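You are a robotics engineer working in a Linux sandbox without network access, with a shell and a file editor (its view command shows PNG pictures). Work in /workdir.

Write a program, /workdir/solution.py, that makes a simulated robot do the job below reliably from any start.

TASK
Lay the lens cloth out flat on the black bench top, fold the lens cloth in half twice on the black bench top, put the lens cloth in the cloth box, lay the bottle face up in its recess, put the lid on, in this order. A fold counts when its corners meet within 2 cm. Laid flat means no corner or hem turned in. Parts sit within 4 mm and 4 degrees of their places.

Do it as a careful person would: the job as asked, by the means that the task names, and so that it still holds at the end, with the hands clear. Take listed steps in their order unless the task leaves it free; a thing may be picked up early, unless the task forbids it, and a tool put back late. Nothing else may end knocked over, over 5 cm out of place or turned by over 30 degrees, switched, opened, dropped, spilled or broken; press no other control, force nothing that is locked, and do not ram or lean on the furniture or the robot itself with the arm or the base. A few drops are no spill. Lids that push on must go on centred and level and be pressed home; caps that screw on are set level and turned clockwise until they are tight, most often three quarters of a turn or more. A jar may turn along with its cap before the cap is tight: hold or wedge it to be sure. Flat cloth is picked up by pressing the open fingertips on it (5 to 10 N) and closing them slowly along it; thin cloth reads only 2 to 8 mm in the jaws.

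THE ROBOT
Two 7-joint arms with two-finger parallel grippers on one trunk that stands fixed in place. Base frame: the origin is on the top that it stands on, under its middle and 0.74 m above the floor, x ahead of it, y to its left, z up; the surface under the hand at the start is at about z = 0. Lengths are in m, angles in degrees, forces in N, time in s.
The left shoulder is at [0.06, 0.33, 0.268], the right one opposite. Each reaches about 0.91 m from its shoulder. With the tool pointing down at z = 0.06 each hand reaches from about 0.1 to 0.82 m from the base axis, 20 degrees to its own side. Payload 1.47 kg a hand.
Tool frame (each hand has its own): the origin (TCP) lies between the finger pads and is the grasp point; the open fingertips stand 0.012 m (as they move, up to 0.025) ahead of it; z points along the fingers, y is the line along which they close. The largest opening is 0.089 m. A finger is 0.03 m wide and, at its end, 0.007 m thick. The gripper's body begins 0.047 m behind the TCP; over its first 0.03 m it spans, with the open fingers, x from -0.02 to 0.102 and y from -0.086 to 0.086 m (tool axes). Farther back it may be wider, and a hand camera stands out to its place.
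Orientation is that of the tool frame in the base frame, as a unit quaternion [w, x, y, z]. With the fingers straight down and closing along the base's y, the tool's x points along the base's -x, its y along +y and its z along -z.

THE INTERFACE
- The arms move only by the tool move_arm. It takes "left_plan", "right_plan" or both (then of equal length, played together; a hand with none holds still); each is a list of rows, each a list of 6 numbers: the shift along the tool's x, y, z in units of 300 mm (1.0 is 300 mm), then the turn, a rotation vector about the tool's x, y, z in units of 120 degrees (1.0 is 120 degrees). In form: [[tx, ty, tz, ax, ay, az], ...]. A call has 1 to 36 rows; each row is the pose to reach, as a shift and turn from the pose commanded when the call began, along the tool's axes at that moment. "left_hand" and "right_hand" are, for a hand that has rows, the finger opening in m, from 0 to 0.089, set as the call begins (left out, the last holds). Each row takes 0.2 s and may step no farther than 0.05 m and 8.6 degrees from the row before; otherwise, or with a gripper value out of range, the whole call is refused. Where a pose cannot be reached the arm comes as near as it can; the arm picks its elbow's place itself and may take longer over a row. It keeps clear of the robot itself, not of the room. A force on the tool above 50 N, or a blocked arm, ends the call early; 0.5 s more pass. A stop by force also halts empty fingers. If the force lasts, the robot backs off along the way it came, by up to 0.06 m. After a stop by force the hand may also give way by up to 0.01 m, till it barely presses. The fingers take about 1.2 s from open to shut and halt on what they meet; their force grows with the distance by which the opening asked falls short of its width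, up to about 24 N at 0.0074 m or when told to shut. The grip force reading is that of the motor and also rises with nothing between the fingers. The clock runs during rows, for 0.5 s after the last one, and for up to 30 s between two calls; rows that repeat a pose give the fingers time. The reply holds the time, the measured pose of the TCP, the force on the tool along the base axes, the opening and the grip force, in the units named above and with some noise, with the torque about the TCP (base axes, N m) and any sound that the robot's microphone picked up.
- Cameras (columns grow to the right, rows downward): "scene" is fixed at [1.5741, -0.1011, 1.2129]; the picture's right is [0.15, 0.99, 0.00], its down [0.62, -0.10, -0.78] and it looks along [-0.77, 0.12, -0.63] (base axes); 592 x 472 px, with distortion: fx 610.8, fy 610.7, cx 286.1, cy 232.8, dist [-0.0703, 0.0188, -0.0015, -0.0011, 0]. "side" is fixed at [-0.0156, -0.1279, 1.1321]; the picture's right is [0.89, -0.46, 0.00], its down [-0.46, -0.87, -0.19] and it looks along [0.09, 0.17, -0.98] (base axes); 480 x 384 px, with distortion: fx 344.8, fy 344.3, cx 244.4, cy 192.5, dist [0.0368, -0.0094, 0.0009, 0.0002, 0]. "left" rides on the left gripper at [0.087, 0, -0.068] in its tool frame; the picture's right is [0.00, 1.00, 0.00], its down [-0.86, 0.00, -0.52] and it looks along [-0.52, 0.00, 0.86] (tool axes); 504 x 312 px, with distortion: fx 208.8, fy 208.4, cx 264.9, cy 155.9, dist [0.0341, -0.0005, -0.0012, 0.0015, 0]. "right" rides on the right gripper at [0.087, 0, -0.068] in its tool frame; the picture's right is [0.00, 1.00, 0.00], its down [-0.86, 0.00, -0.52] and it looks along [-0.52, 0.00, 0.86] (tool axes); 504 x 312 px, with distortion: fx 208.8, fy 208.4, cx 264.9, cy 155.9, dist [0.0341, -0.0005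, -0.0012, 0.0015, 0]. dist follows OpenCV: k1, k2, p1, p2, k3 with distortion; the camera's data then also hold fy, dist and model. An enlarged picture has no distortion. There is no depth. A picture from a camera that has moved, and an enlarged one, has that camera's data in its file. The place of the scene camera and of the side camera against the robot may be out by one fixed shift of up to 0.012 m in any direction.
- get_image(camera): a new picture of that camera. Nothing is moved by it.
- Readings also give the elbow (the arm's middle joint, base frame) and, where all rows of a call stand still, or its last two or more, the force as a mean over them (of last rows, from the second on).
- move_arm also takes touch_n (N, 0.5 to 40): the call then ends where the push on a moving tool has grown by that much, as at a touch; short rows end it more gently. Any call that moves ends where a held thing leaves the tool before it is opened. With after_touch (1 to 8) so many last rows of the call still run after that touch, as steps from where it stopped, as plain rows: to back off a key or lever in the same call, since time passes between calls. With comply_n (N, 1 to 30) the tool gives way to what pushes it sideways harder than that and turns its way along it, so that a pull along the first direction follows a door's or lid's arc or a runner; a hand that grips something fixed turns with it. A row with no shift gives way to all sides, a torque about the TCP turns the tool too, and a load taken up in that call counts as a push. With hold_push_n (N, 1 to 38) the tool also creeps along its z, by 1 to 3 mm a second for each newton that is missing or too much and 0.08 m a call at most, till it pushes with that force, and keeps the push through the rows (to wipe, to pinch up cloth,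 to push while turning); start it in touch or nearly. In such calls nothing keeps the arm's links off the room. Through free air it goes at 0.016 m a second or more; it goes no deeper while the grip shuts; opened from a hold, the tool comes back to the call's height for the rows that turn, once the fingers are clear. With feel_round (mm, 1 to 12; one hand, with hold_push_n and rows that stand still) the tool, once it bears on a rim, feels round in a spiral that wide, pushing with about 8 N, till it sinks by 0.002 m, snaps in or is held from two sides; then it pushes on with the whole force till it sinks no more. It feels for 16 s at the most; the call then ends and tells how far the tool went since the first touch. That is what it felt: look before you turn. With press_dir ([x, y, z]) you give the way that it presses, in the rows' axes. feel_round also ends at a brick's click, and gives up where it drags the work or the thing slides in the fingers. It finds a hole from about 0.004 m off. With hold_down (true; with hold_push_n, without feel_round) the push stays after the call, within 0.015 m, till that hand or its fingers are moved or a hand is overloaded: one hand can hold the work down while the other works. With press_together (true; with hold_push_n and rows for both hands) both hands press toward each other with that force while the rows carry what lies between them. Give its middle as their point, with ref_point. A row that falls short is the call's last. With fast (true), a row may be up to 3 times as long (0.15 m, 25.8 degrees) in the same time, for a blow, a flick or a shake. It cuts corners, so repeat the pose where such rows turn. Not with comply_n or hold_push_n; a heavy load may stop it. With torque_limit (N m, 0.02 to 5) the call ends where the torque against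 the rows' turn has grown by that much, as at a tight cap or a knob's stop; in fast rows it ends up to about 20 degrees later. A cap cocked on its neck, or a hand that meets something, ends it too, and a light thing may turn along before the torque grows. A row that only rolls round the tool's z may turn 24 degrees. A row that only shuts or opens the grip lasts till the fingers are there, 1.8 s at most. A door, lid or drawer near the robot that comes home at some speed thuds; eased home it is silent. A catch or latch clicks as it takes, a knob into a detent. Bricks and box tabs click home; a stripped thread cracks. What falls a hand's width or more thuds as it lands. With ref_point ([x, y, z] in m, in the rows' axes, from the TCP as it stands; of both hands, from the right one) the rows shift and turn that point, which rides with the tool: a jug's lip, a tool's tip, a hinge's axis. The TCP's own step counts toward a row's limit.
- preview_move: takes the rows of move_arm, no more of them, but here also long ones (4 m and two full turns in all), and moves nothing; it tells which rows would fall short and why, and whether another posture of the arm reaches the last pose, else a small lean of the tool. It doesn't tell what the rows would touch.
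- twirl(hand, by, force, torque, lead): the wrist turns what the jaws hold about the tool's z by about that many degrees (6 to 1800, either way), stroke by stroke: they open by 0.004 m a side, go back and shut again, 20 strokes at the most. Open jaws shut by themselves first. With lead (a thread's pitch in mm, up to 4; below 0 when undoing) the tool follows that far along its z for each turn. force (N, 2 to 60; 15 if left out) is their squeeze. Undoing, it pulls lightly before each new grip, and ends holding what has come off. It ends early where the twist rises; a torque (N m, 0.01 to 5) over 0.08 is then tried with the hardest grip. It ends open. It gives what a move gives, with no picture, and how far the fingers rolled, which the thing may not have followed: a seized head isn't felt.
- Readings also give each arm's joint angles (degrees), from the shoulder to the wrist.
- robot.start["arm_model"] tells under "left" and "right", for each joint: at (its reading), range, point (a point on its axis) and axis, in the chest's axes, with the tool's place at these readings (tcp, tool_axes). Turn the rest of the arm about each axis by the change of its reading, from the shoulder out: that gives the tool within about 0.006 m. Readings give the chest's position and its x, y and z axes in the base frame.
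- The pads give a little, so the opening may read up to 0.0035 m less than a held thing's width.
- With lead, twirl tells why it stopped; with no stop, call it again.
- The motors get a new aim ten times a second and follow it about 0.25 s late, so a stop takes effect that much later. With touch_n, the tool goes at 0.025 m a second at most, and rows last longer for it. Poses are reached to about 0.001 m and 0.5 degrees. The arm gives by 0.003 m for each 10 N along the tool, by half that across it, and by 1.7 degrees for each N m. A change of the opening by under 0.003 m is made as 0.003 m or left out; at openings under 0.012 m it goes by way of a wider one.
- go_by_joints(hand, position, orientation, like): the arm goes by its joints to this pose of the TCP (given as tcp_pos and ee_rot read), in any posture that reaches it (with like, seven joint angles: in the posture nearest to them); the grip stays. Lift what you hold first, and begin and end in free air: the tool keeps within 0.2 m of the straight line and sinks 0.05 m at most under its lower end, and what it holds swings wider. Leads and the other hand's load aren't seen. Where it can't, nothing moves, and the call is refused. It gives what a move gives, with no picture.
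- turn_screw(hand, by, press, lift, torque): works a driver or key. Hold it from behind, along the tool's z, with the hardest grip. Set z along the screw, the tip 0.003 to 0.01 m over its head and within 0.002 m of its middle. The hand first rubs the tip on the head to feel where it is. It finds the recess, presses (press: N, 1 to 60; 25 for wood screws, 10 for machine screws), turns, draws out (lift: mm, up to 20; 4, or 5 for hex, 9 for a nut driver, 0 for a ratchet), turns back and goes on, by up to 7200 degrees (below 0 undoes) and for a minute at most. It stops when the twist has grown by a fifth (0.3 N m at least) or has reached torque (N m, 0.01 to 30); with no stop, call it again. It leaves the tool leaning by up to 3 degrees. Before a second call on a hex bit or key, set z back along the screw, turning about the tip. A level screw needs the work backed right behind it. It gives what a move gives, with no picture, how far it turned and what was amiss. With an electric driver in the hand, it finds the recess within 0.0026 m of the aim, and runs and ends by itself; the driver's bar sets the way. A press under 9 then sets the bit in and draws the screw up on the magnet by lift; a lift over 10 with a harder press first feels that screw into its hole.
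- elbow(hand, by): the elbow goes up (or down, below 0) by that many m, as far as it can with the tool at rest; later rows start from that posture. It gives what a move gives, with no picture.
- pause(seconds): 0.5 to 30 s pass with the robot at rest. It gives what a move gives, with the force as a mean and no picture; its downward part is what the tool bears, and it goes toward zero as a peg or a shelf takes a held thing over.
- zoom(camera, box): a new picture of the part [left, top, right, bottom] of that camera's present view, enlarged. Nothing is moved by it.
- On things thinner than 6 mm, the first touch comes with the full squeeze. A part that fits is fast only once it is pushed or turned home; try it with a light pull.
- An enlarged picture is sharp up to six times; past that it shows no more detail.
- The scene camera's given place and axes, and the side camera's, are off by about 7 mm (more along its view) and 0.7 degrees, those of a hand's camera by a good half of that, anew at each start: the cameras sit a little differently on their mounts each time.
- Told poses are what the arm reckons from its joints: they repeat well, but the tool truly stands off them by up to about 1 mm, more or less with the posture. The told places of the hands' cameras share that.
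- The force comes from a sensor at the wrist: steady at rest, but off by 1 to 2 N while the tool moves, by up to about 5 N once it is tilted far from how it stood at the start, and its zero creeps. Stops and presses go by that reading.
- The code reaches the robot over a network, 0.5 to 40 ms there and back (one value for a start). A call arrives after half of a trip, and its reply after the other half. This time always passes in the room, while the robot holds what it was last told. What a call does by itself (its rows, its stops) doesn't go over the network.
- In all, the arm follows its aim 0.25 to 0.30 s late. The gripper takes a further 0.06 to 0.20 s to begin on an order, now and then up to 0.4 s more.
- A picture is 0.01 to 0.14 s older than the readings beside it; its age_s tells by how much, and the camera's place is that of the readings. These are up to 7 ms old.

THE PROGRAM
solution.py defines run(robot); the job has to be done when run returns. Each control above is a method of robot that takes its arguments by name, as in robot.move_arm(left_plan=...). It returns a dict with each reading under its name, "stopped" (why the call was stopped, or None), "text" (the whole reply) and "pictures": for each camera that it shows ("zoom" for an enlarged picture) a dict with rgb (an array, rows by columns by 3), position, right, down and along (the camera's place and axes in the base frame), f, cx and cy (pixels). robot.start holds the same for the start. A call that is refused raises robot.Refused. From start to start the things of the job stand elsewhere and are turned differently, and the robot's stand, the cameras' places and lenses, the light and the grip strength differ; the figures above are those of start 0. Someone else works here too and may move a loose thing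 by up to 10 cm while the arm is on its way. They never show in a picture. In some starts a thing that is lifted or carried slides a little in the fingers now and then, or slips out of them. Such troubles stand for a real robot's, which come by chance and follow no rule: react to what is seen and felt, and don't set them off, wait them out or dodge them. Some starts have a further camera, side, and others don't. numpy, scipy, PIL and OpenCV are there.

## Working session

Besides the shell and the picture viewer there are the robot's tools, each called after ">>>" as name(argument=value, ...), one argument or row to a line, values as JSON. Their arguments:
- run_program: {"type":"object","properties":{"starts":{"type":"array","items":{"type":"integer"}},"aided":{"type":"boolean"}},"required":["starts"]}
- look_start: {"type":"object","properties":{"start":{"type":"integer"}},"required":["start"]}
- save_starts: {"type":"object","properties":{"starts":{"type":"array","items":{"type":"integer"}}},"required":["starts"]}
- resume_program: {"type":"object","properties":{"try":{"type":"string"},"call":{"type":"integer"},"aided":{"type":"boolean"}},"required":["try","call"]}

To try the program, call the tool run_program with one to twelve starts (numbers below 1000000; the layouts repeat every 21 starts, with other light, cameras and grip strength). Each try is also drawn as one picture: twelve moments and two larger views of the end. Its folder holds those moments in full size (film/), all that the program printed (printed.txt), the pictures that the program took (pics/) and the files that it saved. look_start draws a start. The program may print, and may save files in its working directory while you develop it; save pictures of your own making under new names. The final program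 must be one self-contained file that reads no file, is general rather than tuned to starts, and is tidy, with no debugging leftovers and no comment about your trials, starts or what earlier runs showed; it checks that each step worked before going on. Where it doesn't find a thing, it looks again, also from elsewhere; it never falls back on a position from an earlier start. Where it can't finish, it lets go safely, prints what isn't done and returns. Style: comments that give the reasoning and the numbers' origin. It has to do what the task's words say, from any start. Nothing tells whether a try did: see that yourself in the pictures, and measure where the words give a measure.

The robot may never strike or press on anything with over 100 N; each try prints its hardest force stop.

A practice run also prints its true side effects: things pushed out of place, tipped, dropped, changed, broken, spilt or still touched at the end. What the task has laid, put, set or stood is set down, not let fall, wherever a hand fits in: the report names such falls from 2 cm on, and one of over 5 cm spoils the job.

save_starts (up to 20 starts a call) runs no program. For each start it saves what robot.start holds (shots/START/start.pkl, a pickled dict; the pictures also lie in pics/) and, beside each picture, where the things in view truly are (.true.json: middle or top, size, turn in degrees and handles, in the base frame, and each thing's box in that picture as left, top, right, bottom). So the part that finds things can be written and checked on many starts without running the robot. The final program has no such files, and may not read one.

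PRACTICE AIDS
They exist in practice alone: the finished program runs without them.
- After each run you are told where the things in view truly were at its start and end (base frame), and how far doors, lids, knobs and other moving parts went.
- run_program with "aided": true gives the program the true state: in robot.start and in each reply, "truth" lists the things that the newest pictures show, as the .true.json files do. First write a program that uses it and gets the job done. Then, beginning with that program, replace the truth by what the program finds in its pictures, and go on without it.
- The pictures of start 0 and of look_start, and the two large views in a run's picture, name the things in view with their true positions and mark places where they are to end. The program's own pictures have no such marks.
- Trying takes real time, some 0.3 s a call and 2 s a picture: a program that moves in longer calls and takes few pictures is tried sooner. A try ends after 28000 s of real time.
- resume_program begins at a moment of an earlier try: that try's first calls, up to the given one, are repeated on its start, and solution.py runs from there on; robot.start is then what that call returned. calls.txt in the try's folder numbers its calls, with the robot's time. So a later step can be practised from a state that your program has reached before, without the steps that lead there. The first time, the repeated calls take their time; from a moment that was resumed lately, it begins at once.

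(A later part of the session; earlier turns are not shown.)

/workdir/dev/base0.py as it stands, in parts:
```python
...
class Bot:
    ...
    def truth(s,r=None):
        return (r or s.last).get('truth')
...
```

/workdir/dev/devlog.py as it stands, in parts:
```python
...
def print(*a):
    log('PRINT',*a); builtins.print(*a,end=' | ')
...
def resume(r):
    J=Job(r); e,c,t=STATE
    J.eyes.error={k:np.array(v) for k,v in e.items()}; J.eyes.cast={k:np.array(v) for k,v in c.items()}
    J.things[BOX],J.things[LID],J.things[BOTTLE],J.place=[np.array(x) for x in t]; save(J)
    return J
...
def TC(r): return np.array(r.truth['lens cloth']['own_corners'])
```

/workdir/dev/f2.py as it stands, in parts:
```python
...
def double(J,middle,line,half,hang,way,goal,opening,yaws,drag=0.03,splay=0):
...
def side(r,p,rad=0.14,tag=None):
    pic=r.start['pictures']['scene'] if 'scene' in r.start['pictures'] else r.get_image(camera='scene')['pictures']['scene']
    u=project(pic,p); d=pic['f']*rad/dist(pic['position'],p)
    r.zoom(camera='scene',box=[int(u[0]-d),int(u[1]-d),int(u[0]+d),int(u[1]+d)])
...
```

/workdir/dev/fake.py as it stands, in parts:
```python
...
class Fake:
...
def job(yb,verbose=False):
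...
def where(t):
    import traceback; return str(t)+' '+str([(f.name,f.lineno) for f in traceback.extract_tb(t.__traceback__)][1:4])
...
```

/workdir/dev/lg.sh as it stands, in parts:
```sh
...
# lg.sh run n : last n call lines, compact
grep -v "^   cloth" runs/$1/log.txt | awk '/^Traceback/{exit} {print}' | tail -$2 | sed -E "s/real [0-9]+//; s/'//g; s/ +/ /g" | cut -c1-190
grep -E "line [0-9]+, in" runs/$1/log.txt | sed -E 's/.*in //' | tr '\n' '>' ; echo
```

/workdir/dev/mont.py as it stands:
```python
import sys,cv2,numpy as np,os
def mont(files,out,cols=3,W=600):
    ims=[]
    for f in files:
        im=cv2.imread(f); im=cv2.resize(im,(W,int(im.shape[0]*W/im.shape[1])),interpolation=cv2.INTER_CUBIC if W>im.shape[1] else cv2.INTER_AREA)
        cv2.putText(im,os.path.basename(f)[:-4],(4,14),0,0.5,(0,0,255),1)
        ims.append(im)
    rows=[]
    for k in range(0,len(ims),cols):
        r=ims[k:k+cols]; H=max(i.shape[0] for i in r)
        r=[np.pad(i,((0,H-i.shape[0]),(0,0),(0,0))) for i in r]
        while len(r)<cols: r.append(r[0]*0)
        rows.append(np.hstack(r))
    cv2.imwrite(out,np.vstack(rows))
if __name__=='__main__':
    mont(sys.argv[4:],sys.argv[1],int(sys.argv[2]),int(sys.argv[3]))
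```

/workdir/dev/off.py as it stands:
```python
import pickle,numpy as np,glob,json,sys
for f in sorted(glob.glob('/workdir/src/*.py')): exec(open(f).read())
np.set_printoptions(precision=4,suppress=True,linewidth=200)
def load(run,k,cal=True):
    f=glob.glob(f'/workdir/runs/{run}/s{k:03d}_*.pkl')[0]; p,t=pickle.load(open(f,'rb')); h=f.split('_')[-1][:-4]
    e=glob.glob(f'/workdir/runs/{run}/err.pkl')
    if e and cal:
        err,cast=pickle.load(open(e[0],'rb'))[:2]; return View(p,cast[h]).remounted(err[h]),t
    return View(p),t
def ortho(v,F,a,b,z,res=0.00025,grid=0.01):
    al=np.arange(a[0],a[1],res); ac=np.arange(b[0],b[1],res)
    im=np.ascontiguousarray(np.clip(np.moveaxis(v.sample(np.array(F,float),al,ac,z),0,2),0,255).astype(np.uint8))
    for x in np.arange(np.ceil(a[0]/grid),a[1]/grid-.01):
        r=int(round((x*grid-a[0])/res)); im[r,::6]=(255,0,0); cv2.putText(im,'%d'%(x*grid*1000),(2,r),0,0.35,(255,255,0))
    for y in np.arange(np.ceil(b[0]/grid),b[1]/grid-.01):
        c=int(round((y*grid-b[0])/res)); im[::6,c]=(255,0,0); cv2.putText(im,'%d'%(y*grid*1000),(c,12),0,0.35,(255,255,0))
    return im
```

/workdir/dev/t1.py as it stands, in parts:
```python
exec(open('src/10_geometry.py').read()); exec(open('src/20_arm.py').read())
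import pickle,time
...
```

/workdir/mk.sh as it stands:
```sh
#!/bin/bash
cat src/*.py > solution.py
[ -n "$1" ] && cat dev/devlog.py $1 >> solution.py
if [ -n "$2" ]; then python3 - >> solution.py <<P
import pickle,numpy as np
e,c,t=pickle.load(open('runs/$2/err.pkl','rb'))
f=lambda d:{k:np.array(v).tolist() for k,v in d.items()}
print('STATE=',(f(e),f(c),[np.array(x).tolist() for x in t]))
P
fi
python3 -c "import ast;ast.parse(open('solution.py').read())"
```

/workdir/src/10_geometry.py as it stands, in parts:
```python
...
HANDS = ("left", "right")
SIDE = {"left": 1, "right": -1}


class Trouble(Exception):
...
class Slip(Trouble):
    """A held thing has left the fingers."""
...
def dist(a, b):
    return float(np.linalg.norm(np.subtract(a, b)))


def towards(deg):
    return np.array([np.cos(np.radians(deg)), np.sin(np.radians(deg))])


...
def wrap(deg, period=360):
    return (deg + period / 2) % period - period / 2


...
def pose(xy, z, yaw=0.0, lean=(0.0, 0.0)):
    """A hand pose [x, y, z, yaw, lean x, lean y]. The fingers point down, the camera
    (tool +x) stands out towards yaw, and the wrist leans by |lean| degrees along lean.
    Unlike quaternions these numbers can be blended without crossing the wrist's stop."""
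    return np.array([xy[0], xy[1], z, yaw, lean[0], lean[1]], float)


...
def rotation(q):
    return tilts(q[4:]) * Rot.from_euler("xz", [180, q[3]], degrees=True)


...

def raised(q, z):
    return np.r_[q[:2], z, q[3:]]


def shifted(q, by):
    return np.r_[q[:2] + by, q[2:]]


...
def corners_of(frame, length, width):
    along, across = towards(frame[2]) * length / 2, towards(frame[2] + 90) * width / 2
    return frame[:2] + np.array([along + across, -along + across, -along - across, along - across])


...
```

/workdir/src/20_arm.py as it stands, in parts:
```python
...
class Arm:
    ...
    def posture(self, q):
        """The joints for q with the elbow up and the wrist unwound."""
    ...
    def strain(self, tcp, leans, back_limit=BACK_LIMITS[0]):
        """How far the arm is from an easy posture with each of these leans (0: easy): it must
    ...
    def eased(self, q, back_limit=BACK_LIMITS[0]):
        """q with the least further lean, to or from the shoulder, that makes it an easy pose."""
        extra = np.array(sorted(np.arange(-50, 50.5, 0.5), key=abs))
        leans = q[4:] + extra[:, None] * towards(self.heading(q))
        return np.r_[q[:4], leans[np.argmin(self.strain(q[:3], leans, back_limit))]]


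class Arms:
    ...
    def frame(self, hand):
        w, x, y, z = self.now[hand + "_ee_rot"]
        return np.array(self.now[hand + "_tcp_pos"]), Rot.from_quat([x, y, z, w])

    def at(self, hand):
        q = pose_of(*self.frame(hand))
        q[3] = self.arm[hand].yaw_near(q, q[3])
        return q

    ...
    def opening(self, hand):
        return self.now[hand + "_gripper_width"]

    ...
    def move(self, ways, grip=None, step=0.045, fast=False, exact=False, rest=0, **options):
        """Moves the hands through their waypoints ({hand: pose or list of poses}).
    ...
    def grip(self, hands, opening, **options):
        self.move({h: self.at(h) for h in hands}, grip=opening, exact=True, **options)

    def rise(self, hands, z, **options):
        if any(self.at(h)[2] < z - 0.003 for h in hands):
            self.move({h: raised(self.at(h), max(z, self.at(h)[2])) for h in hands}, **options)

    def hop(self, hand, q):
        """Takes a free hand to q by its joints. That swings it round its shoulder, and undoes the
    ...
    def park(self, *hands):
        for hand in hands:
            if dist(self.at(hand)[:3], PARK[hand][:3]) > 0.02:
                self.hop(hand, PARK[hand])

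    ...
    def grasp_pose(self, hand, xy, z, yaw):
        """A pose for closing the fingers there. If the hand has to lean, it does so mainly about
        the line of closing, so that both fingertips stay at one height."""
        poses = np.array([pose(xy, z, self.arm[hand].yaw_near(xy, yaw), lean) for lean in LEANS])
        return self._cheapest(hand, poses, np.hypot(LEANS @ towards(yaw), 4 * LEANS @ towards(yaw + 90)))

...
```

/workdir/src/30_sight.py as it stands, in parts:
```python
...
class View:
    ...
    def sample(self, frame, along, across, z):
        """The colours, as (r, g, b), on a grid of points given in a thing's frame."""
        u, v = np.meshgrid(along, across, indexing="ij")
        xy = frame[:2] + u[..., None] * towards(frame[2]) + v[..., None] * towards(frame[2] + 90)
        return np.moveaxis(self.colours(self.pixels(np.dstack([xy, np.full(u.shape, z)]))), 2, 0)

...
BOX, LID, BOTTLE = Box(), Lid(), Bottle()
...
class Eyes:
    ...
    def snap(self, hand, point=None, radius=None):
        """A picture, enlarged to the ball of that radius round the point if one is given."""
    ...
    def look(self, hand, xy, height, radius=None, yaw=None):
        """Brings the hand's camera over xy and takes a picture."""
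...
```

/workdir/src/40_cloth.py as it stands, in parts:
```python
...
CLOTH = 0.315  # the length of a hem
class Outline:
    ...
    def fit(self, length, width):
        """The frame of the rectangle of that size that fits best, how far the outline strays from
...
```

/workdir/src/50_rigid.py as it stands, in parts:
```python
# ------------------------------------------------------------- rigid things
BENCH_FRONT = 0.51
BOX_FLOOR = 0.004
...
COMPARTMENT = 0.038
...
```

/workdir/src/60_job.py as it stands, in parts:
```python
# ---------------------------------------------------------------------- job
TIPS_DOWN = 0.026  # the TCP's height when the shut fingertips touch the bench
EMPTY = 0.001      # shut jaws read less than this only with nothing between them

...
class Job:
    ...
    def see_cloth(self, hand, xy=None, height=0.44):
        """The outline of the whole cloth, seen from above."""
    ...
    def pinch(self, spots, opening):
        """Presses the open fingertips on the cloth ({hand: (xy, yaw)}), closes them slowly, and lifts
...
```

>>> resume_program(
  try="037_start2",
  call=217,
  aided=true,
)

```text
start 2: the program ran to its end; ended at 446 s after 49 calls; force stops 0; side effects: none; picture: runs/039_start2/film.png
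truly, at the start (base frame, m): lens cloth middle [0.244, 0.02, 0.02], its own corners [[0.269, -0.047, 0.001], [0.246, 0.034, 0.001], [0.214, 0.162, 0.001], [0.307, 0.046, 0.001]], 20% lying open; black bench top top [0.165, 0.03, 0.0], turned 90.0 degrees; cloth box top [0.343, 0.38, 0.004], turned 90.0 degrees; cleaner bottle middle [0.023, -0.206, 0.014], turned -93.0 degrees; box lid middle [0.331, -0.409, 0.019], turned 87.0 degrees; cloth box middle [0.305, 0.38, 0.025], turned 90.0 degrees
truly, at the end (base frame, m): lens cloth middle [0.329, 0.405, 0.022], its own corners [[0.44, 0.448, 0.005], [0.298, 0.459, 0.005], [0.286, 0.347, 0.005], [0.404, 0.403, 0.005]], 25% lying open; black bench top top [0.165, 0.03, 0.0], turned 90.0 degrees; cloth box top [0.343, 0.38, 0.004], turned 90.0 degrees; cleaner bottle middle [0.023, -0.206, 0.014], turned -93.0 degrees; box lid middle [0.331, -0.409, 0.019], turned 87.0 degrees; cloth box middle [0.305, 0.38, 0.025], turned 90.0 degrees; yellow lead plug middle [0.253, 0.764, 0.006], turned 90.0 degrees; yellow test lead middle [0.373, 0.786, 0.003]
[  0.342   0.002 179.355] 0.00630502738915556 [0.003 0.001 0.002 0.001] | pinch True [0.0025, 0.0025] #16 | laid #21 | #28 [[342, 79, 1], [310, -100, 4], [396, -73, 1], [348, 56, 1]] 0.04 | [ 0.418 -0.015 86.745] 0.06078682079226737 [0.    0.014 0.011 0.001] | pinch True 0.0043 #37 | laid #43 | [[440, 448, 5], [298, 459, 5], [286, 347, 5], [404, 403, 5]] 0.069 [0.343 0.38 ] |
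```

```bash
cd /workdir; python3 dev/mont.py /tmp/m.png 4 400 $(ls runs/039_start2/s0*.png | tail -n +2)
```

```text
(no output)
```

View /tmp/m.png

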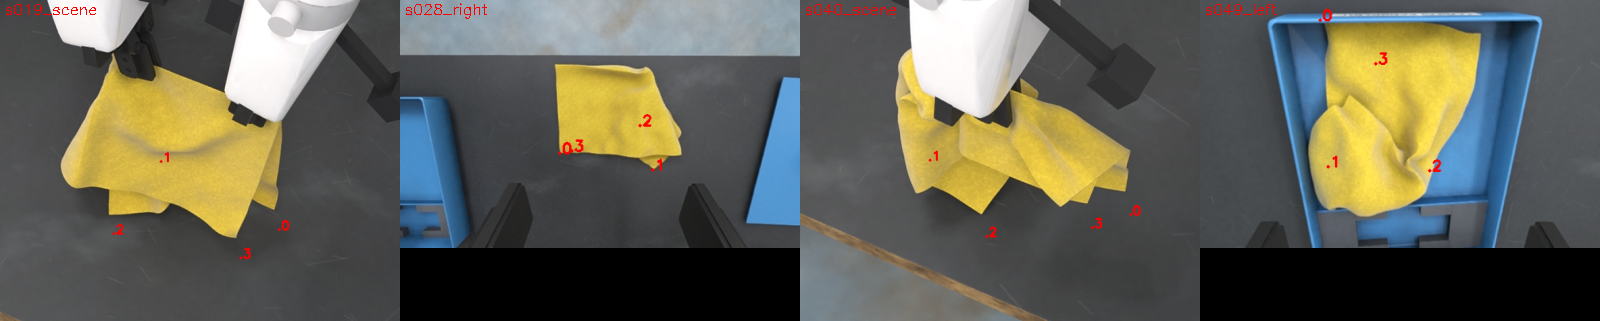

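```bash
cd /workdir; for r in 038 039; do grep -A24 "^\[#10 " runs/${r}_start2/log.txt | sed -E "s/real [0-9]+//; s/'//g; s/ +/ /g; s/ j \[.*//; s/(left|right)_plan: [0-9]+, //g" | cut -c1-120 | grep -v "!!"; done
```

```text
[#10 373s ] move_arm {hold_push_n: 8, left_hand: 0.04, right_hand: 0.04}
 left [ 0.343 0.056 0.029 89.267 -0.088 11.688] F [-1.0, 1.3, 8.7] w 0.04 0.8
 right [ 0.342 -0.052 0.029 -91.141 -0.2 -11.935] F [-1.2, -1.7, 7.5] w 0.0397 0.7
[#11 374s ] move_arm {hold_push_n: 8, left_hand: 0.03, right_hand: 0.03}
 left [ 0.344 0.055 0.03 89.267 -0.248 12.011] F [-0.4, -1.2, 7.8] w 0.0295 1.6
 right [ 0.342 -0.052 0.029 -91.141 -0.443 -11.852] F [-0.7, -0.7, 8.8] w 0.0304 1.5
[#12 376s ] move_arm {hold_push_n: 8, left_hand: 0.014, right_hand: 0.014}
 left [ 0.343 0.054 0.03 89.348 -0.174 12.261] F [-1.1, -1.3, 8.0] w 0.0127 1.0
 right [ 0.343 -0.051 0.03 -90.733 -0.321 -12.088] F [0.0, 0.6, 7.9] w 0.0112 1.7
[#13 381s ] move_arm {hold_push_n: 8, left_hand: 0.0, right_hand: 0.0}
 left [ 0.343 0.054 0.03 89.348 -0.256 12.019] F [-1.8, -0.5, 8.6] w 0.0047 3.2
 right [ 0.342 -0.051 0.03 -90.652 -0.15 -12.098] F [-1.0, 1.1, 8.6] w 0.0028 6.6
[#14 383s ] move_arm {left_hand: 0.009, right_hand: 0.009}
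 left [ 0.342 0.054 0.031 89.185 -0.077 12.019] F [-0.2, -1.2, 0.5] w 0.0084 0.6
 right [ 0.342 -0.051 0.03 -90.489 -0.133 -12.098] F [-0.3, 0.3, 1.1] w 0.0093 0.1
[#15 389s ] move_arm {left_hand: 0.0, right_hand: 0.0}
 left [ 0.342 0.054 0.031 89.185 -0.077 12.019] F [-0.5, -1.3, 0.0] w 0.0037 17.6
 right [ 0.342 -0.051 0.03 -90.489 -0.133 -12.098] F [-0.5, 0.7, 0.8] w 0.0025 11.3
[#16 390s ] move_arm {right_plan: 1}
 left [ 0.342 0.055 0.045 89.185 -0.158 12.1 ] F [-0.3, -2.2, -0.5] w 0.0037 17.2
 right [ 0.341 -0.052 0.045 -90.57 0.021 -12.09 ] F [-0.1, 1.6, 1.0] w 0.0025 11.3
PRINT pinch True [0.0037, 0.0025] #16
[#17 392s ] move_arm {right_plan: 10}
 left [ 0.343 0.055 0.198 89.185 -0.077 12.019] F [-0.5, -1.5, -0.8] w 0.0037 18.3
 right [ 0.341 -0.052 0.198 -90.57 0.102 -12.171] F [-0.3, 1.3, 0.3] w 0.0025 11.0
[#10 373s ] move_arm {hold_push_n: 8, left_hand: 0.04, right_hand: 0.04}
 left [ 0.344 0.056 0.029 89.43 0.06 12.009] F [-1.1, 1.6, 9.0] w 0.04 1.3
 right [ 0.342 -0.052 0.029 -90.57 -0.14 -11.928] F [-0.8, -1.7, 7.5] w 0.0397 0.4
[#11 374s ] move_arm {hold_push_n: 8, left_hand: 0.03, right_hand: 0.03}
 left [ 0.344 0.055 0.03 89.348 -0.257 11.858] F [-0.9, 0.0, 8.7] w 0.0291 2.0
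 right [ 0.342 -0.051 0.029 -90.57 -0.303 -11.927] F [-0.6, -0.7, 8.1] w 0.0304 1.4
[#12 376s ] move_arm {hold_push_n: 8, left_hand: 0.014, right_hand: 0.014}
 left [ 0.343 0.054 0.03 89.185 -0.158 12.1 ] F [-2.6, -0.7, 9.1] w 0.0136 2.4
 right [ 0.342 -0.051 0.03 -90.652 -0.474 -11.935] F [-0.5, -0.6, 8.8] w 0.0112 1.7
[#13 381s ] move_arm {hold_push_n: 8, left_hand: 0.0, right_hand: 0.0}
 left [ 0.343 0.054 0.029 89.348 -0.255 12.181] F [-2.6, -0.6, 10.3] w 0.0028 8.0
 right [ 0.342 -0.051 0.029 -90.652 -0.474 -11.935] F [-0.4, 0.0, 7.9] w 0.0028 11.8
[#14 383s ] move_arm {left_hand: 0.009, right_hand: 0.009}
 left [ 0.343 0.054 0.031 89.43 -0.182 12.252] F [-0.2, -0.8, 0.5] w 0.0093 0.0
 right [ 0.342 -0.051 0.03 -90.652 -0.474 -11.935] F [-0.3, -0.3, 0.9] w 0.0096 0.1
[#15 388s ] move_arm {left_hand: 0.0, right_hand: 0.0}
 left [ 0.343 0.054 0.03 89.43 -0.183 12.091] F [-0.6, -0.8, 0.1] w 0.0025 11.5
 right [ 0.342 -0.051 0.03 -90.652 -0.474 -11.935] F [-0.6, 0.0, 1.1] w 0.0025 9.3
[#16 389s ] move_arm {right_plan: 1}
 left [ 0.342 0.055 0.045 89.348 -0.255 12.181] F [-0.4, -1.2, -0.7] w 0.0025 10.8
 right [ 0.341 -0.052 0.044 -90.733 -0.156 -11.767] F [0.0, 0.6, 0.7] w 0.0025 9.3
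PRINT pinch True [0.0025, 0.0025] #16
[#17 392s ] move_arm {right_plan: 10}
 left [ 0.344 0.055 0.198 89.511 0.214 12.017] F [-0.5, -1.1, -0.7] w 0.0025 10.8
 right [ 0.341 -0.053 0.198 -90.57 -0.058 -11.687] F [0.0, 0.4, 0.5] w 0.0025 9.1
```

```bash
cd /workdir; cat >> dev/lib9.py <<'E'
def box_in3(J,f,out,opening=0.055,gap=0.004):
    A=J.arms; h='left'; r=A.robot; J.park(); v=towards(out)
    p=f[:2]+(CLOTH/4+gap-opening/2)*v; yaw=out+90
    q=A.grasp_pose(h,p,TIPS_DOWN,yaw); q[4:]-=4*v
    A.hop(h,raised(q,0.12)); A.move({h:[raised(q,0.09),raised(q,0.045)]},grip=opening)
    A.move({h:raised(q,0.015)},exact=True,touch_n=4); A.grip([h],opening,rest=2,hold_push_n=6)
    w=opening
    for n in (0.042,0.028,0.014,0.0):
        try: A.move({h:shifted(A.at(h),-(w-max(n,0.008))/2*v)},exact=True,grip=n,hold_push_n=6)
        except Slip: A.grip([h],n,hold_push_n=6)
        w=n
    A.rise([h],0.05); print('pinch',A.opening(h),A.now['left_grip_force'],'#%d'%r.n)
    wing=CLOTH/2-opening+gap
    q=A.at(h); A.move({h:[shifted(raised(q,wing+0.02),-0.05*v),shifted(raised(q,wing+0.1),-0.05*v)]},step=0.015,rest=2); side(r,A.at(h)[:3]-[0,0,0.06],0.11)
    B=J.things[BOX]; m=B[:2]+COMPARTMENT*towards(B[2]); way=B[2]-90; u=towards(way)
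    P=lambda a,z:pose(m+a*u,z+BOX_FLOOR,B[2])
    A.move({h:P(-0.05,wing+0.1)},step=0.02,rest=2); del J.things[BOX]
    A.move({h:[P(-0.09,wing+0.045)]},step=0.015,rest=1)
    end=-CLOTH/4+wing+0.005
    A.move({h:[P(-0.072,wing+0.02),P(end-0.025,0.05),P(end,0.04)]},step=0.012)
    print('laid #%d'%r.n); side(r,A.at(h)[:3],0.11)
    A.grip([h],0.02); A.move({h:[P(end+0.02,0.042),P(end+0.04,0.06)]},step=0.012)
    A.rise([h],0.14); J.things[BOX]=B
    J.eyes.look(h,m,0.3,0.13,0); print((TC(r)*1000).round().astype(int).tolist(),r.truth['lens cloth']['top_z'],m)
E
cat dev/lib7.py dev/lib9.py > dev/f2.py; cat >> dev/f2.py <<'E'
def main(r):
    J=resume(r); A=J.arms; E=J.eyes
    o=J.see_cloth('right',np.array([0.34,0]),0.36)
    f,stray,gaps=o.fit(CLOTH,CLOTH/2); print(f,stray,gaps)
    line=wrap(f[2],180)+90; A.park('right')
    o=double(J,f[:2],line,0.055,CLOTH/2,line-90,np.array([0.42,0.0]),0.06,dict(left=line,right=line-180),splay=12,drag=0.08)
    f,stray,gaps=o.fit(CLOTH/2,CLOTH/2); print(f,stray,gaps)
    box_in3(J,f,wrap(f[2],90))
E
./mk.sh dev/f2.py 024_start2
```

```text
(no output)
```

>>> resume_program(
  try="037_start2",
  call=217,
  aided=true,
)

```text
start 2: the program ran to its end; ended at 438 s after 50 calls; force stops 0; side effects: none; picture: runs/040_start2/film.png
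truly, at the start (base frame, m): lens cloth middle [0.244, 0.02, 0.02], its own corners [[0.269, -0.047, 0.001], [0.246, 0.034, 0.001], [0.214, 0.162, 0.001], [0.307, 0.046, 0.001]], 20% lying open; black bench top top [0.165, 0.03, 0.0], turned 90.0 degrees; cloth box top [0.343, 0.38, 0.004], turned 90.0 degrees; cleaner bottle middle [0.023, -0.206, 0.014], turned -93.0 degrees; box lid middle [0.331, -0.409, 0.019], turned 87.0 degrees; cloth box middle [0.305, 0.38, 0.025], turned 90.0 degrees
truly, at the end (base frame, m): lens cloth middle [0.35, 0.383, 0.016], its own corners [[0.428, 0.444, 0.025], [0.404, 0.461, 0.009], [0.432, 0.452, 0.012], [0.388, 0.409, 0.005]], 23% lying open; black bench top top [0.165, 0.03, 0.0], turned 90.0 degrees; cloth box top [0.343, 0.38, 0.004], turned 90.0 degrees; cleaner bottle middle [0.023, -0.206, 0.014], turned -93.0 degrees; box lid middle [0.331, -0.409, 0.019], turned 87.0 degrees; cloth box middle [0.305, 0.38, 0.025], turned 90.0 degrees; yellow lead plug middle [0.253, 0.764, 0.006], turned 90.0 degrees; yellow test lead middle [0.373, 0.786, 0.003]
[  0.342   0.002 179.355] 0.00630502738915556 [0.003 0.001 0.002 0.001] | pinch False [0.0121, 0.0043] #14 | laid #19 | #26 [[342, 52, 15], [337, 22, 3], [354, 26, 16], [369, 66, 12]] 0.033 | [ 0.43  -0.012 97.444] 0.013999767553427758 [0.    0.003 0.001 0.003] | pinch 0.0043 27.4 #36 | laid #42 | [[428, 444, 25], [404, 461, 9], [432, 452, 12], [388, 409, 5]] 0.035 [0.343 0.38 ] |
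```

```bash
cd /workdir; python3 dev/mont.py /tmp/m.png 3 500 $(ls runs/040_start2/s0*.png | tail -n +2)
```

```text
(no output)
```

View /tmp/m.png

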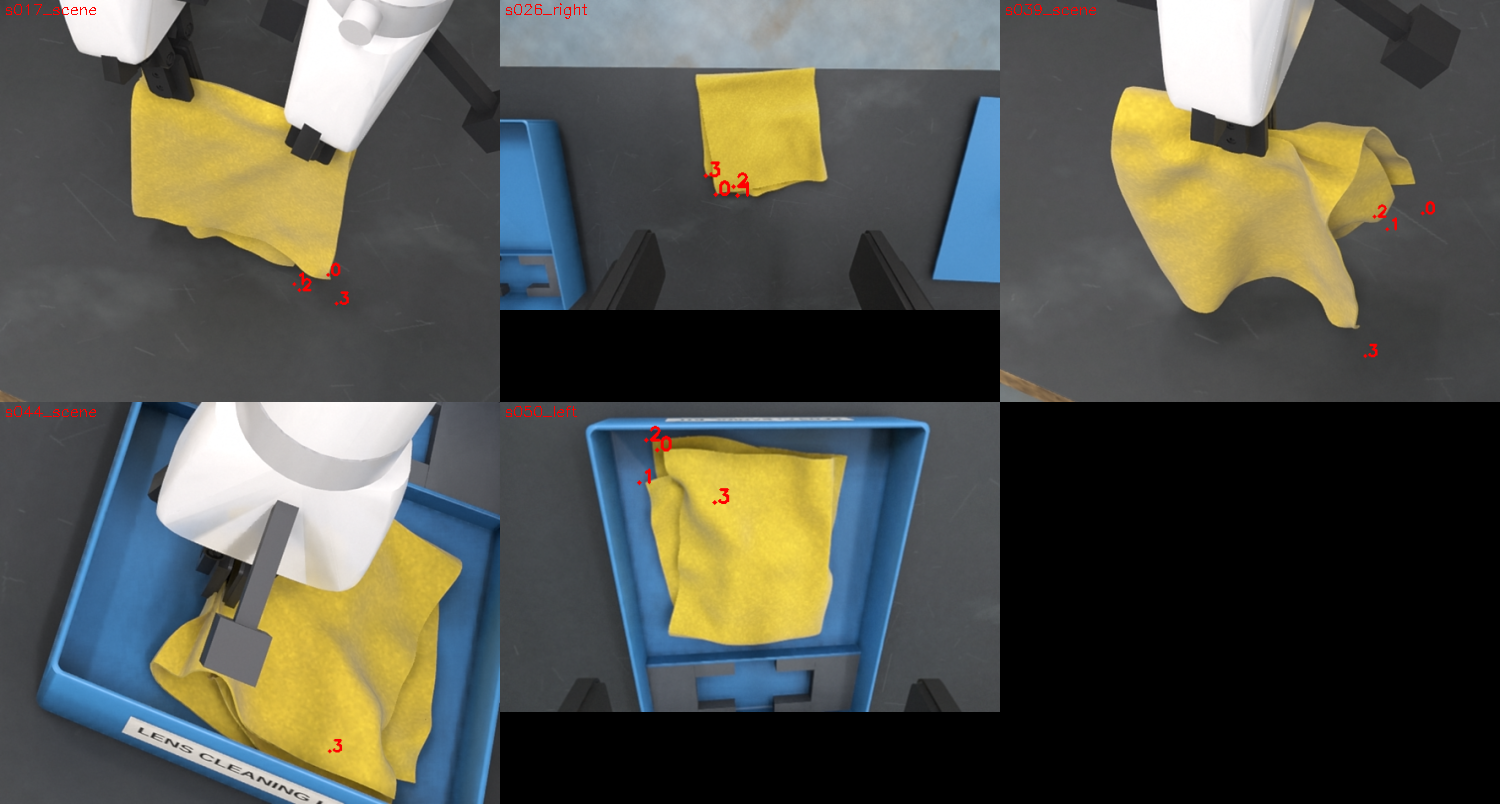

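```bash
cd /workdir; for r in 038 039 040; do grep -B4 -A1 "camera': 'scene'" runs/${r}_start2/log.txt | grep -E "cloth|left \[|right \[" | sed -E "s/ +/ /g; s/ F \[.*//" ; echo; done; python3 -c "
import cv2,numpy as np
a=[cv2.imread('runs/%s_start2/%s_scene.png'%x) for x in (('038','s019'),('040','s017'))]; print(a[0].shape)
cv2.imwrite('/tmp/m.png',np.hstack([cv2.resize(x[60:420,80:520],None,fx=1.7,fy=1.7,interpolation=cv2.INTER_CUBIC) for x in a]))"
```

```text
 left [ 0.343 0.055 0.198 89.185 -0.077 12.019]
 right [ 0.341 -0.052 0.198 -90.57 0.102 -12.171]
 cloth [[0.327, 0.068, 0.031], [0.339, 0.061, 0.031], [0.348, 0.079, 0.027], [0.371, 0.079, 0.039]] 0.09 top 0.187
 left [ 0.458 -0.004 0.044 86.352 -0.005 -0.162]
 left [ 0.359 0.003 0.25 86.352 -0.005 -0.162]
 cloth [[0.338, 0.06, 0.096], [0.359, 0.036, 0.089], [0.359, 0.083, 0.086], [0.375, 0.088, 0.1]] 0.08 top 0.249

 left [ 0.344 0.055 0.198 89.511 0.214 12.017]
 right [ 0.341 -0.053 0.198 -90.57 -0.058 -11.687]
 cloth [[0.337, 0.077, 0.029], [0.3, -0.061, 0.004], [0.389, -0.066, 0.001], [0.38, 0.058, 0.034]] 0.16 top 0.188
 left [ 0.452 -0.016 0.043 86.597 -0.162 0.005]
 left [ 0.453 -0.017 0.178 86.597 -0.162 0.005]
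 cloth [[0.431, 0.069, 0.069], [0.422, -0.104, 0.004], [0.46, -0.035, 0.001], [0.456, 0.051, 0.079]] 0.12 top 0.188

 left [ 0.343 0.057 0.198 89.185 0.248 12.016]
 right [ 0.34 -0.053 0.198 -90.652 -0.068 -12.018]
 cloth [[0.333, 0.059, 0.028], [0.342, 0.036, 0.013], [0.344, 0.041, 0.011], [0.362, 0.077, 0.046]] 0.08 top 0.193
 left [ 0.461 -0.007 0.045 97.466 -3.603 -0.804]
 left [ 0.411 -0.013 0.207 97.466 -3.614 -0.642]
 cloth [[0.349, 0.063, 0.095], [0.355, 0.044, 0.073], [0.361, 0.038, 0.092], [0.42, 0.059, 0.04]] 0.1 top 0.202
 left [ 0.343 0.469 0.155 -0.115 0.229 0.229]
 left [ 0.343 0.347 0.044 0. -0.229 -0. ]
 cloth [[0.428, 0.451, 0.025], [0.408, 0.463, 0.009], [0.435, 0.453, 0.012], [0.389, 0.413, 0.005]] 0.2 top 0.044

(476, 592, 3)
```

```bash
cd /workdir; cat > /tmp/a.py <<'E'
exec(open('/workdir/dev/off.py').read())
a=cv2.imread('runs/040_start2/film/11_438s.png') if 0 else cv2.imread(sorted(glob.glob('runs/040_start2/film/*.png'))[-1])
v,t=load('040_start2',26); v2,t=load('037_start2',13)
b=ortho(v,(0.5,0,0),(-0.04,0.06),(-0.15,0.15),0.0,res=0.0004,grid=0.01)[:,:,::-1]
print(a.shape,b.shape)
for run,k in (('040_start2',26),('037_start2',13),('029_start18',311),('029_start13',206),('024_start5',219)):
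    v,t=load(run,k); xs=np.arange(0.48,0.55,0.0005)
    out=[]
    for y in (-0.3,-0.2,-0.1,0.1,0.15,0.24):
        g=v.sample(np.array([0,y,0.]),xs,np.linspace(-.01,.01,9),0.)[2].mean(1); out.append(xs[np.argmax(np.diff(g))]+0.00025)
    print(run,np.round(out,4))
a=cv2.resize(a,(750,int(a.shape[0]*750/a.shape[1])))
cv2.imwrite('/tmp/m.png',np.vstack([a,b[:,:750]]))
E
python3 /tmp/a.py
```

```text
(400, 640, 3) (250, 750, 3)
040_start2 [0.5162 0.5158 0.5167 0.5178 0.5178 0.5172]
037_start2 [0.4858 0.4822 0.4922 0.5398 0.5167 0.5172]
029_start18 [0.5158 0.5152 0.5152 0.5158 0.5158 0.5152]
029_start13 [0.5178 0.5172 0.5182 0.5152 0.5152 0.5147]
024_start5 [0.5147 0.5142 0.5152 0.5142 0.5152 0.5152]
```

View /tmp/m.png

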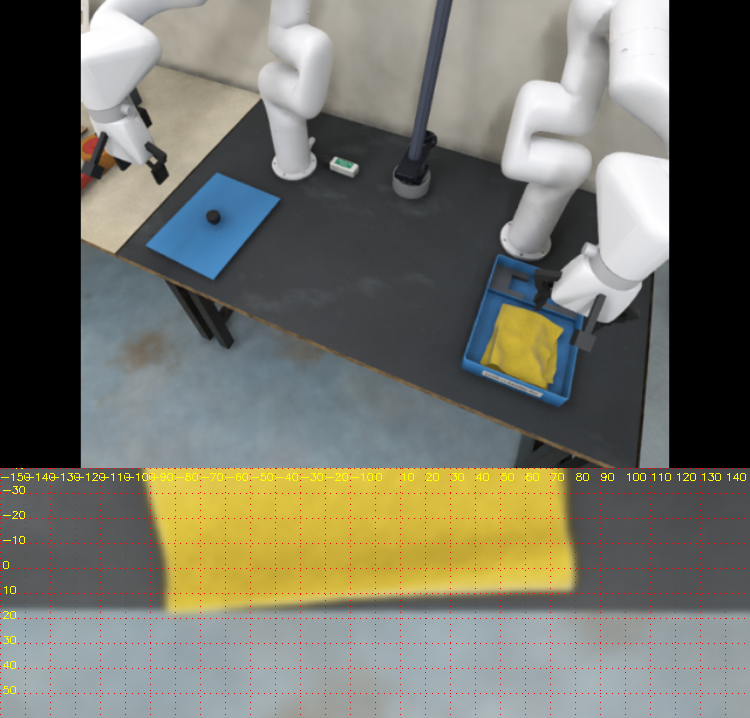

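```bash
cd /workdir; sed -i 's/^BENCH_FRONT = 0.51$/BENCH_FRONT = 0.515/' src/50_rigid.py
cat >> src/10_geometry.py <<'E'
E
python3 - <<'E'
s=open('src/10_geometry.py').read()
s=s.replace('''def raised(q, z):''','''def tip_pose(xy, z, yaw, lean=(0.0, 0.0)):
    """The pose that puts the ends of the shut fingers there."""
    q = pose(xy, z, yaw, lean)
    q[:3] -= rotation(q).apply([0, 0, TIPS_DOWN])
    return q


def raised(q, z):''')
s=s.replace('''SIDE = {"left": 1, "right": -1}
''','''SIDE = {"left": 1, "right": -1}
TIPS_DOWN = 0.026  # how far the ends of the shut fingers stand ahead of the TCP
''')
open('src/10_geometry.py','w').write(s)
s=open('src/60_job.py').read()
s=s.replace("TIPS_DOWN = 0.026  # the TCP's height when the shut fingertips touch the bench\n","")
open('src/60_job.py','w').write(s)
E
cat > src/70_fold.py <<'E'


# ------------------------------------------------------------------ folding
HALF = CLOTH / 2
OVERHANG = 0.03  # so much of the folded cloth juts over the bench's edge to be taken by its faces
CLAMP_X = BENCH_FRONT + 0.007
CLAMPED = BENCH_FRONT + OVERHANG - CLAMP_X


class Folder(Job):
    def clamp(self, lanes, sideways=0.0):
        """Takes cloth that juts over the bench's edge by its faces, each hand at its y."""
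        arms = self.arms
        poses = {h: tip_pose((CLAMP_X, y), -0.001, 90 * SIDE[h], (45, sideways * SIDE[h])) for h, y in lanes.items()}
        for h, q in poses.items():
            arms.hop(h, arms.arm[h].eased(shifted(raised(q, 0.12), [0.0, 0])))
        arms.move({h: [shifted(raised(q, z), [out, 0]) for out, z in ((0.02, 0.07), (0.02, q[2] - 0.002))] for h, q in poses.items()},
                  grip=0.06, exact=True)
        arms.move(poses, exact=True)
        arms.grip(list(poses), 0.0)
        print("clamp", [arms.opening(h) for h in poses], arms.robot.n)

    def first_fold(self, frame):
        arms = self.arms
        line = wrap(frame[2], 90)
        spots = {h: (frame[:2] + (HALF - 0.02) * SIDE[h] * towards(line), line) for h in HANDS}
        self.park()
        for h in ("right", "left"):
            arms.hop(h, raised(arms.grasp_pose(h, spots[h][0], TIPS_DOWN, line), 0.12))
        if not self.pinch(spots, 0.04):
            raise Slip("the cloth could not be pinched")
        lane = min(0, self.place[1] + 0.07)
        way = -1 if lane > -0.02 else 1
        half = dist(arms.at("left")[:2], arms.at("right")[:2]) / 2

        def pair(along, z):
            return {h: pose((BENCH_FRONT + OVERHANG - HALF + half * SIDE[h], lane + way * along), z) for h in HANDS}

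        arms.rise(HANDS, HALF + 0.04, step=0.02)
        arms.move(pair(-HALF / 2 - 0.05, HALF + 0.03), step=0.02, rest=3)
        course = [(-HALF / 2 - 0.015, HALF - 0.01), (HALF / 2 - 0.075, 0.05), (HALF / 2 - 0.015, 0.034)]
        arms.move({h: [pair(along, z)[h] for along, z in course] for h in HANDS}, step=0.025)
        arms.grip(HANDS, 0.03)
        arms.rise(HANDS, 0.14)

    def second_fold(self, frame):
        arms = self.arms
        lane = frame[1] + (BENCH_FRONT - frame[0]) * np.tan(np.radians(wrap(frame[2], 180)))
        self.park()
        self.clamp({h: lane + 0.055 * SIDE[h] for h in ("right", "left")}, 12)
        hang = CLOTH - CLAMPED

        def pair(x, z, tilt=0.0, y=lane, yaw=0.0):
            return {h: tip_pose((x, y) + 0.055 * towards(yaw + 90 * SIDE[h]), z, yaw + 90 * SIDE[h], (tilt, 12 * SIDE[h])) for h in HANDS}

        def go(*stops, **options):
            arms.move({h: [pair(*stop)[h] for stop in stops] for h in HANDS}, **options)

        go((BENCH_FRONT - 0.02, 0.06, 35), (BENCH_FRONT - 0.05, 0.18, 10), (BENCH_FRONT - 0.03, hang + 0.03), step=0.025)
        go((BENCH_FRONT + 0.02, hang + 0.02), step=0.015, rest=2)
        side(arms.robot, np.array([0.5, lane, 0.15]), 0.2)
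        go((BENCH_FRONT + 0.02, hang - 0.02), (BENCH_FRONT - 0.15, 0.16), (BENCH_FRONT - 0.26, 0.11), step=0.025, rest=1)
        points = Outline(self.eyes.snap("right", np.array([BENCH_FRONT - 0.07, lane, 0]), 0.12)).points
        end = points[(np.abs(points[:, 1] - lane) < 0.055) & (points[:, 0] > points[:, 0].max() - 0.03)]
        slope, x = np.polyfit(end[:, 1] - lane, end[:, 0], 1)
        sides = points[np.abs(points[:, 0] - x + 0.04) < 0.01, 1]
        y, yaw = (sides.min() + sides.max()) / 2, -np.degrees(np.arctan(slope))
        print("end", x, y, yaw, np.ptp(sides), TC(arms.robot).tolist())
        go((x - 0.14, 0.125, 10, y, yaw), (x - 0.045, 0.045, 45, y, yaw), (x - CLAMPED + 0.002, 0.016, 45, y, yaw), step=0.02)
        side(arms.robot, np.array([0.45, lane, 0.02]), 0.12)
        self.unclamp(HANDS)

    def unclamp(self, hands):
        arms = self.arms
        arms.grip(hands, 0.016)
        arms.move({h: np.r_[arms.at(h)[:3] - rotation(arms.at(h)).apply([0, 0, 0.05]), arms.at(h)[3:]] for h in hands}, step=0.015, exact=True)
        arms.rise(hands, 0.13)

    def push_out(self, frame):
        arms = self.arms
        q = pose((frame[0] - HALF / 2 - 0.035, frame[1]), 0.04, 0)
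        arms.hop("right", raised(q, 0.12))
        arms.move({"right": raised(q, 0.03)}, grip=0.08, rest=2)
        arms.move({"right": raised(q, 0.005)}, exact=True, touch_n=3)
        q = arms.at("right")
        q[2] += 0.001
        arms.move({"right": [q, np.r_[BENCH_FRONT + OVERHANG - HALF - 0.014, q[1:]]]}, step=0.008, exact=True)
        arms.move({"right": [shifted(arms.at("right"), [-0.01, 0]), shifted(raised(arms.at("right"), 0.12), [-0.01, 0])]})

    def stow(self, frame):
        arms = self.arms
        self.park()
        self.clamp({"left": frame[1]})
        box = self.things[BOX]
        hang = HALF - CLAMPED
        middle, way = box[:2] + COMPARTMENT * towards(box[2]), towards(box[2] - 90)

        def over(along, z, tilt=0.0):
            return tip_pose(middle + along * way, z + BOX_FLOOR, box[2], tilt * way)

        arms.move({"left": [tip_pose((BENCH_FRONT - out, frame[1]), z, 90, (tilt, 0))
                            for out, z, tilt in ((0.02, 0.05, 35), (0.07, 0.13, 10), (0.08, hang + 0.08, 0))]}, step=0.02)
        side(arms.robot, arms.at("left")[:3] - [0, 0, 0.08], 0.12)
        arms.move({"left": over(-0.06, hang + 0.08)}, step=0.02, rest=2)
        del self.things[BOX]
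        arms.move({"left": over(-0.085, hang + 0.015)}, step=0.015, rest=1)
        arms.move({"left": [over(-0.07, hang - 0.008), over(0.02, 0.045, 20), over(HALF / 2 - CLAMPED, 0.016, 28)]}, step=0.015)
        side(arms.robot, arms.at("left")[:3], 0.12)
        self.unclamp(["left"])
        self.things[BOX] = box
E
sed -i 's/J=Job(r); e,c,t=STATE/J=Folder(r); e,c,t=STATE/' dev/devlog.py
sed -n '/^def side/,/r.zoom/p' dev/lib9.py >> dev/devlog.py
cat >> dev/devlog.py <<'E'
def stack(r,tag):
    c=TC(r); print(tag,'#%d'%r.n,(c*1000).round().astype(int).tolist(),'top',r.truth['lens cloth']['top_z'])
E
cat > dev/f3.py <<'E'
def main(r):
    J=resume(r); A=J.arms; E=J.eyes
    def look(xy,l,w,tag):
        A.park('left'); o=J.see_cloth('right',np.array(xy),0.36 if w<0.3 else 0.44); f,s,g=o.fit(l,w); print(f,round(s,3),g); stack(r,tag); return f
    f=look(J.place,CLOTH,CLOTH,'flat')
    J.first_fold(f)
    f=look((0.39,0),CLOTH,HALF,'f1')
    J.second_fold(f)
    f=look((0.42,0),HALF,HALF,'f2')
    J.push_out(f)
    f=look((0.45,0),HALF,HALF,'push')
    J.stow(f)
    B=J.things[BOX]; E.look('left',B[:2]+[COMPARTMENT,0],0.3,0.13,0); stack(r,'box')
E
cat > dev/t11.py <<'E'
exec(open('/workdir/dev/fake.py').read())
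side=lambda *a:None
class O:
    def __init__(s,v):
        r=corners_of(np.array([0.42,LANE,0]),0.16,0.16); s.points=np.vstack([np.linspace(r[i-1],r[i],100) for i in range(4)])
Outline=O; TC=lambda r:np.zeros(1); Job=Folder; Fake.n=0
for yb in (-0.17,-0.07,0.03,0.18):
    J=job(yb); J.eyes.snap=lambda *a:None; LANE=min(0,J.place[1]+0.07)
    for n,f in (('first_fold',np.r_[J.place,0]),('second_fold',np.array([0.39,LANE,0])),('push_out',np.array([0.42,LANE,0])),('stow',np.array([0.46,LANE,0]))):
        try: J.park(); getattr(J,n)(f)
        except Trouble as t: print(yb,n,where(t))
    for h in HANDS: 
        q=tip_pose((CLAMP_X,LANE+0.055*SIDE[h]),0,90*SIDE[h],(45,12*SIDE[h])); print(h,J.arms.arm[h].strain(q[:3],q[None,4:]),J.arms.arm[h].posture(q).round())
E
python3 dev/t11.py | grep -v "^end\|^clamp"
```

```text
-0.17 second_fold the left arm has no room that way [('second_fold', 50), ('clamp', 17), ('move', 242)]
-0.17 stow the left arm has no room that way [('stow', 93), ('clamp', 17), ('move', 242)]
left [0.0223] [ 23.  81.  -5.  26.  32. 111. 112.]
right [0.] [ 18.  64.  -7.  57.  26. 102.  98.]
-0.07 first_fold the arms would meet [('first_fold', 40), ('move', 242)]
-0.07 second_fold the left arm cannot reach that way [('second_fold', 59), ('go', 57), ('move', 242)]
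-0.07 push_out the left arm cannot reach that way [('park', 277), ('park', 299), ('hop', 264)]
-0.07 stow the left arm cannot reach that way [('park', 277), ('park', 299), ('hop', 264)]
left [0.005] [ 21.  69.  -7.  48.  29. 104. 103.]
right [0.005] [ 21.  69.  -7.  48.  29. 104. 103.]
0.03 second_fold the left arm cannot reach that way [('second_fold', 59), ('go', 57), ('move', 242)]
0.03 push_out the left arm cannot reach that way [('park', 277), ('park', 299), ('hop', 264)]
0.03 stow the left arm cannot reach that way [('park', 277), ('park', 299), ('hop', 264)]
left [0.005] [ 21.  69.  -7.  48.  29. 104. 103.]
right [0.005] [ 21.  69.  -7.  48.  29. 104. 103.]
0.18 second_fold the left arm cannot reach that way [('second_fold', 59), ('go', 57), ('move', 242)]
0.18 push_out the left arm cannot reach that way [('park', 277), ('park', 299), ('hop', 264)]
0.18 stow the left arm cannot reach that way [('park', 277), ('park', 299), ('hop', 264)]
left [0.005] [ 21.  69.  -7.  48.  29. 104. 103.]
right [0.005] [ 21.  69.  -7.  48.  29. 104. 103.]
```

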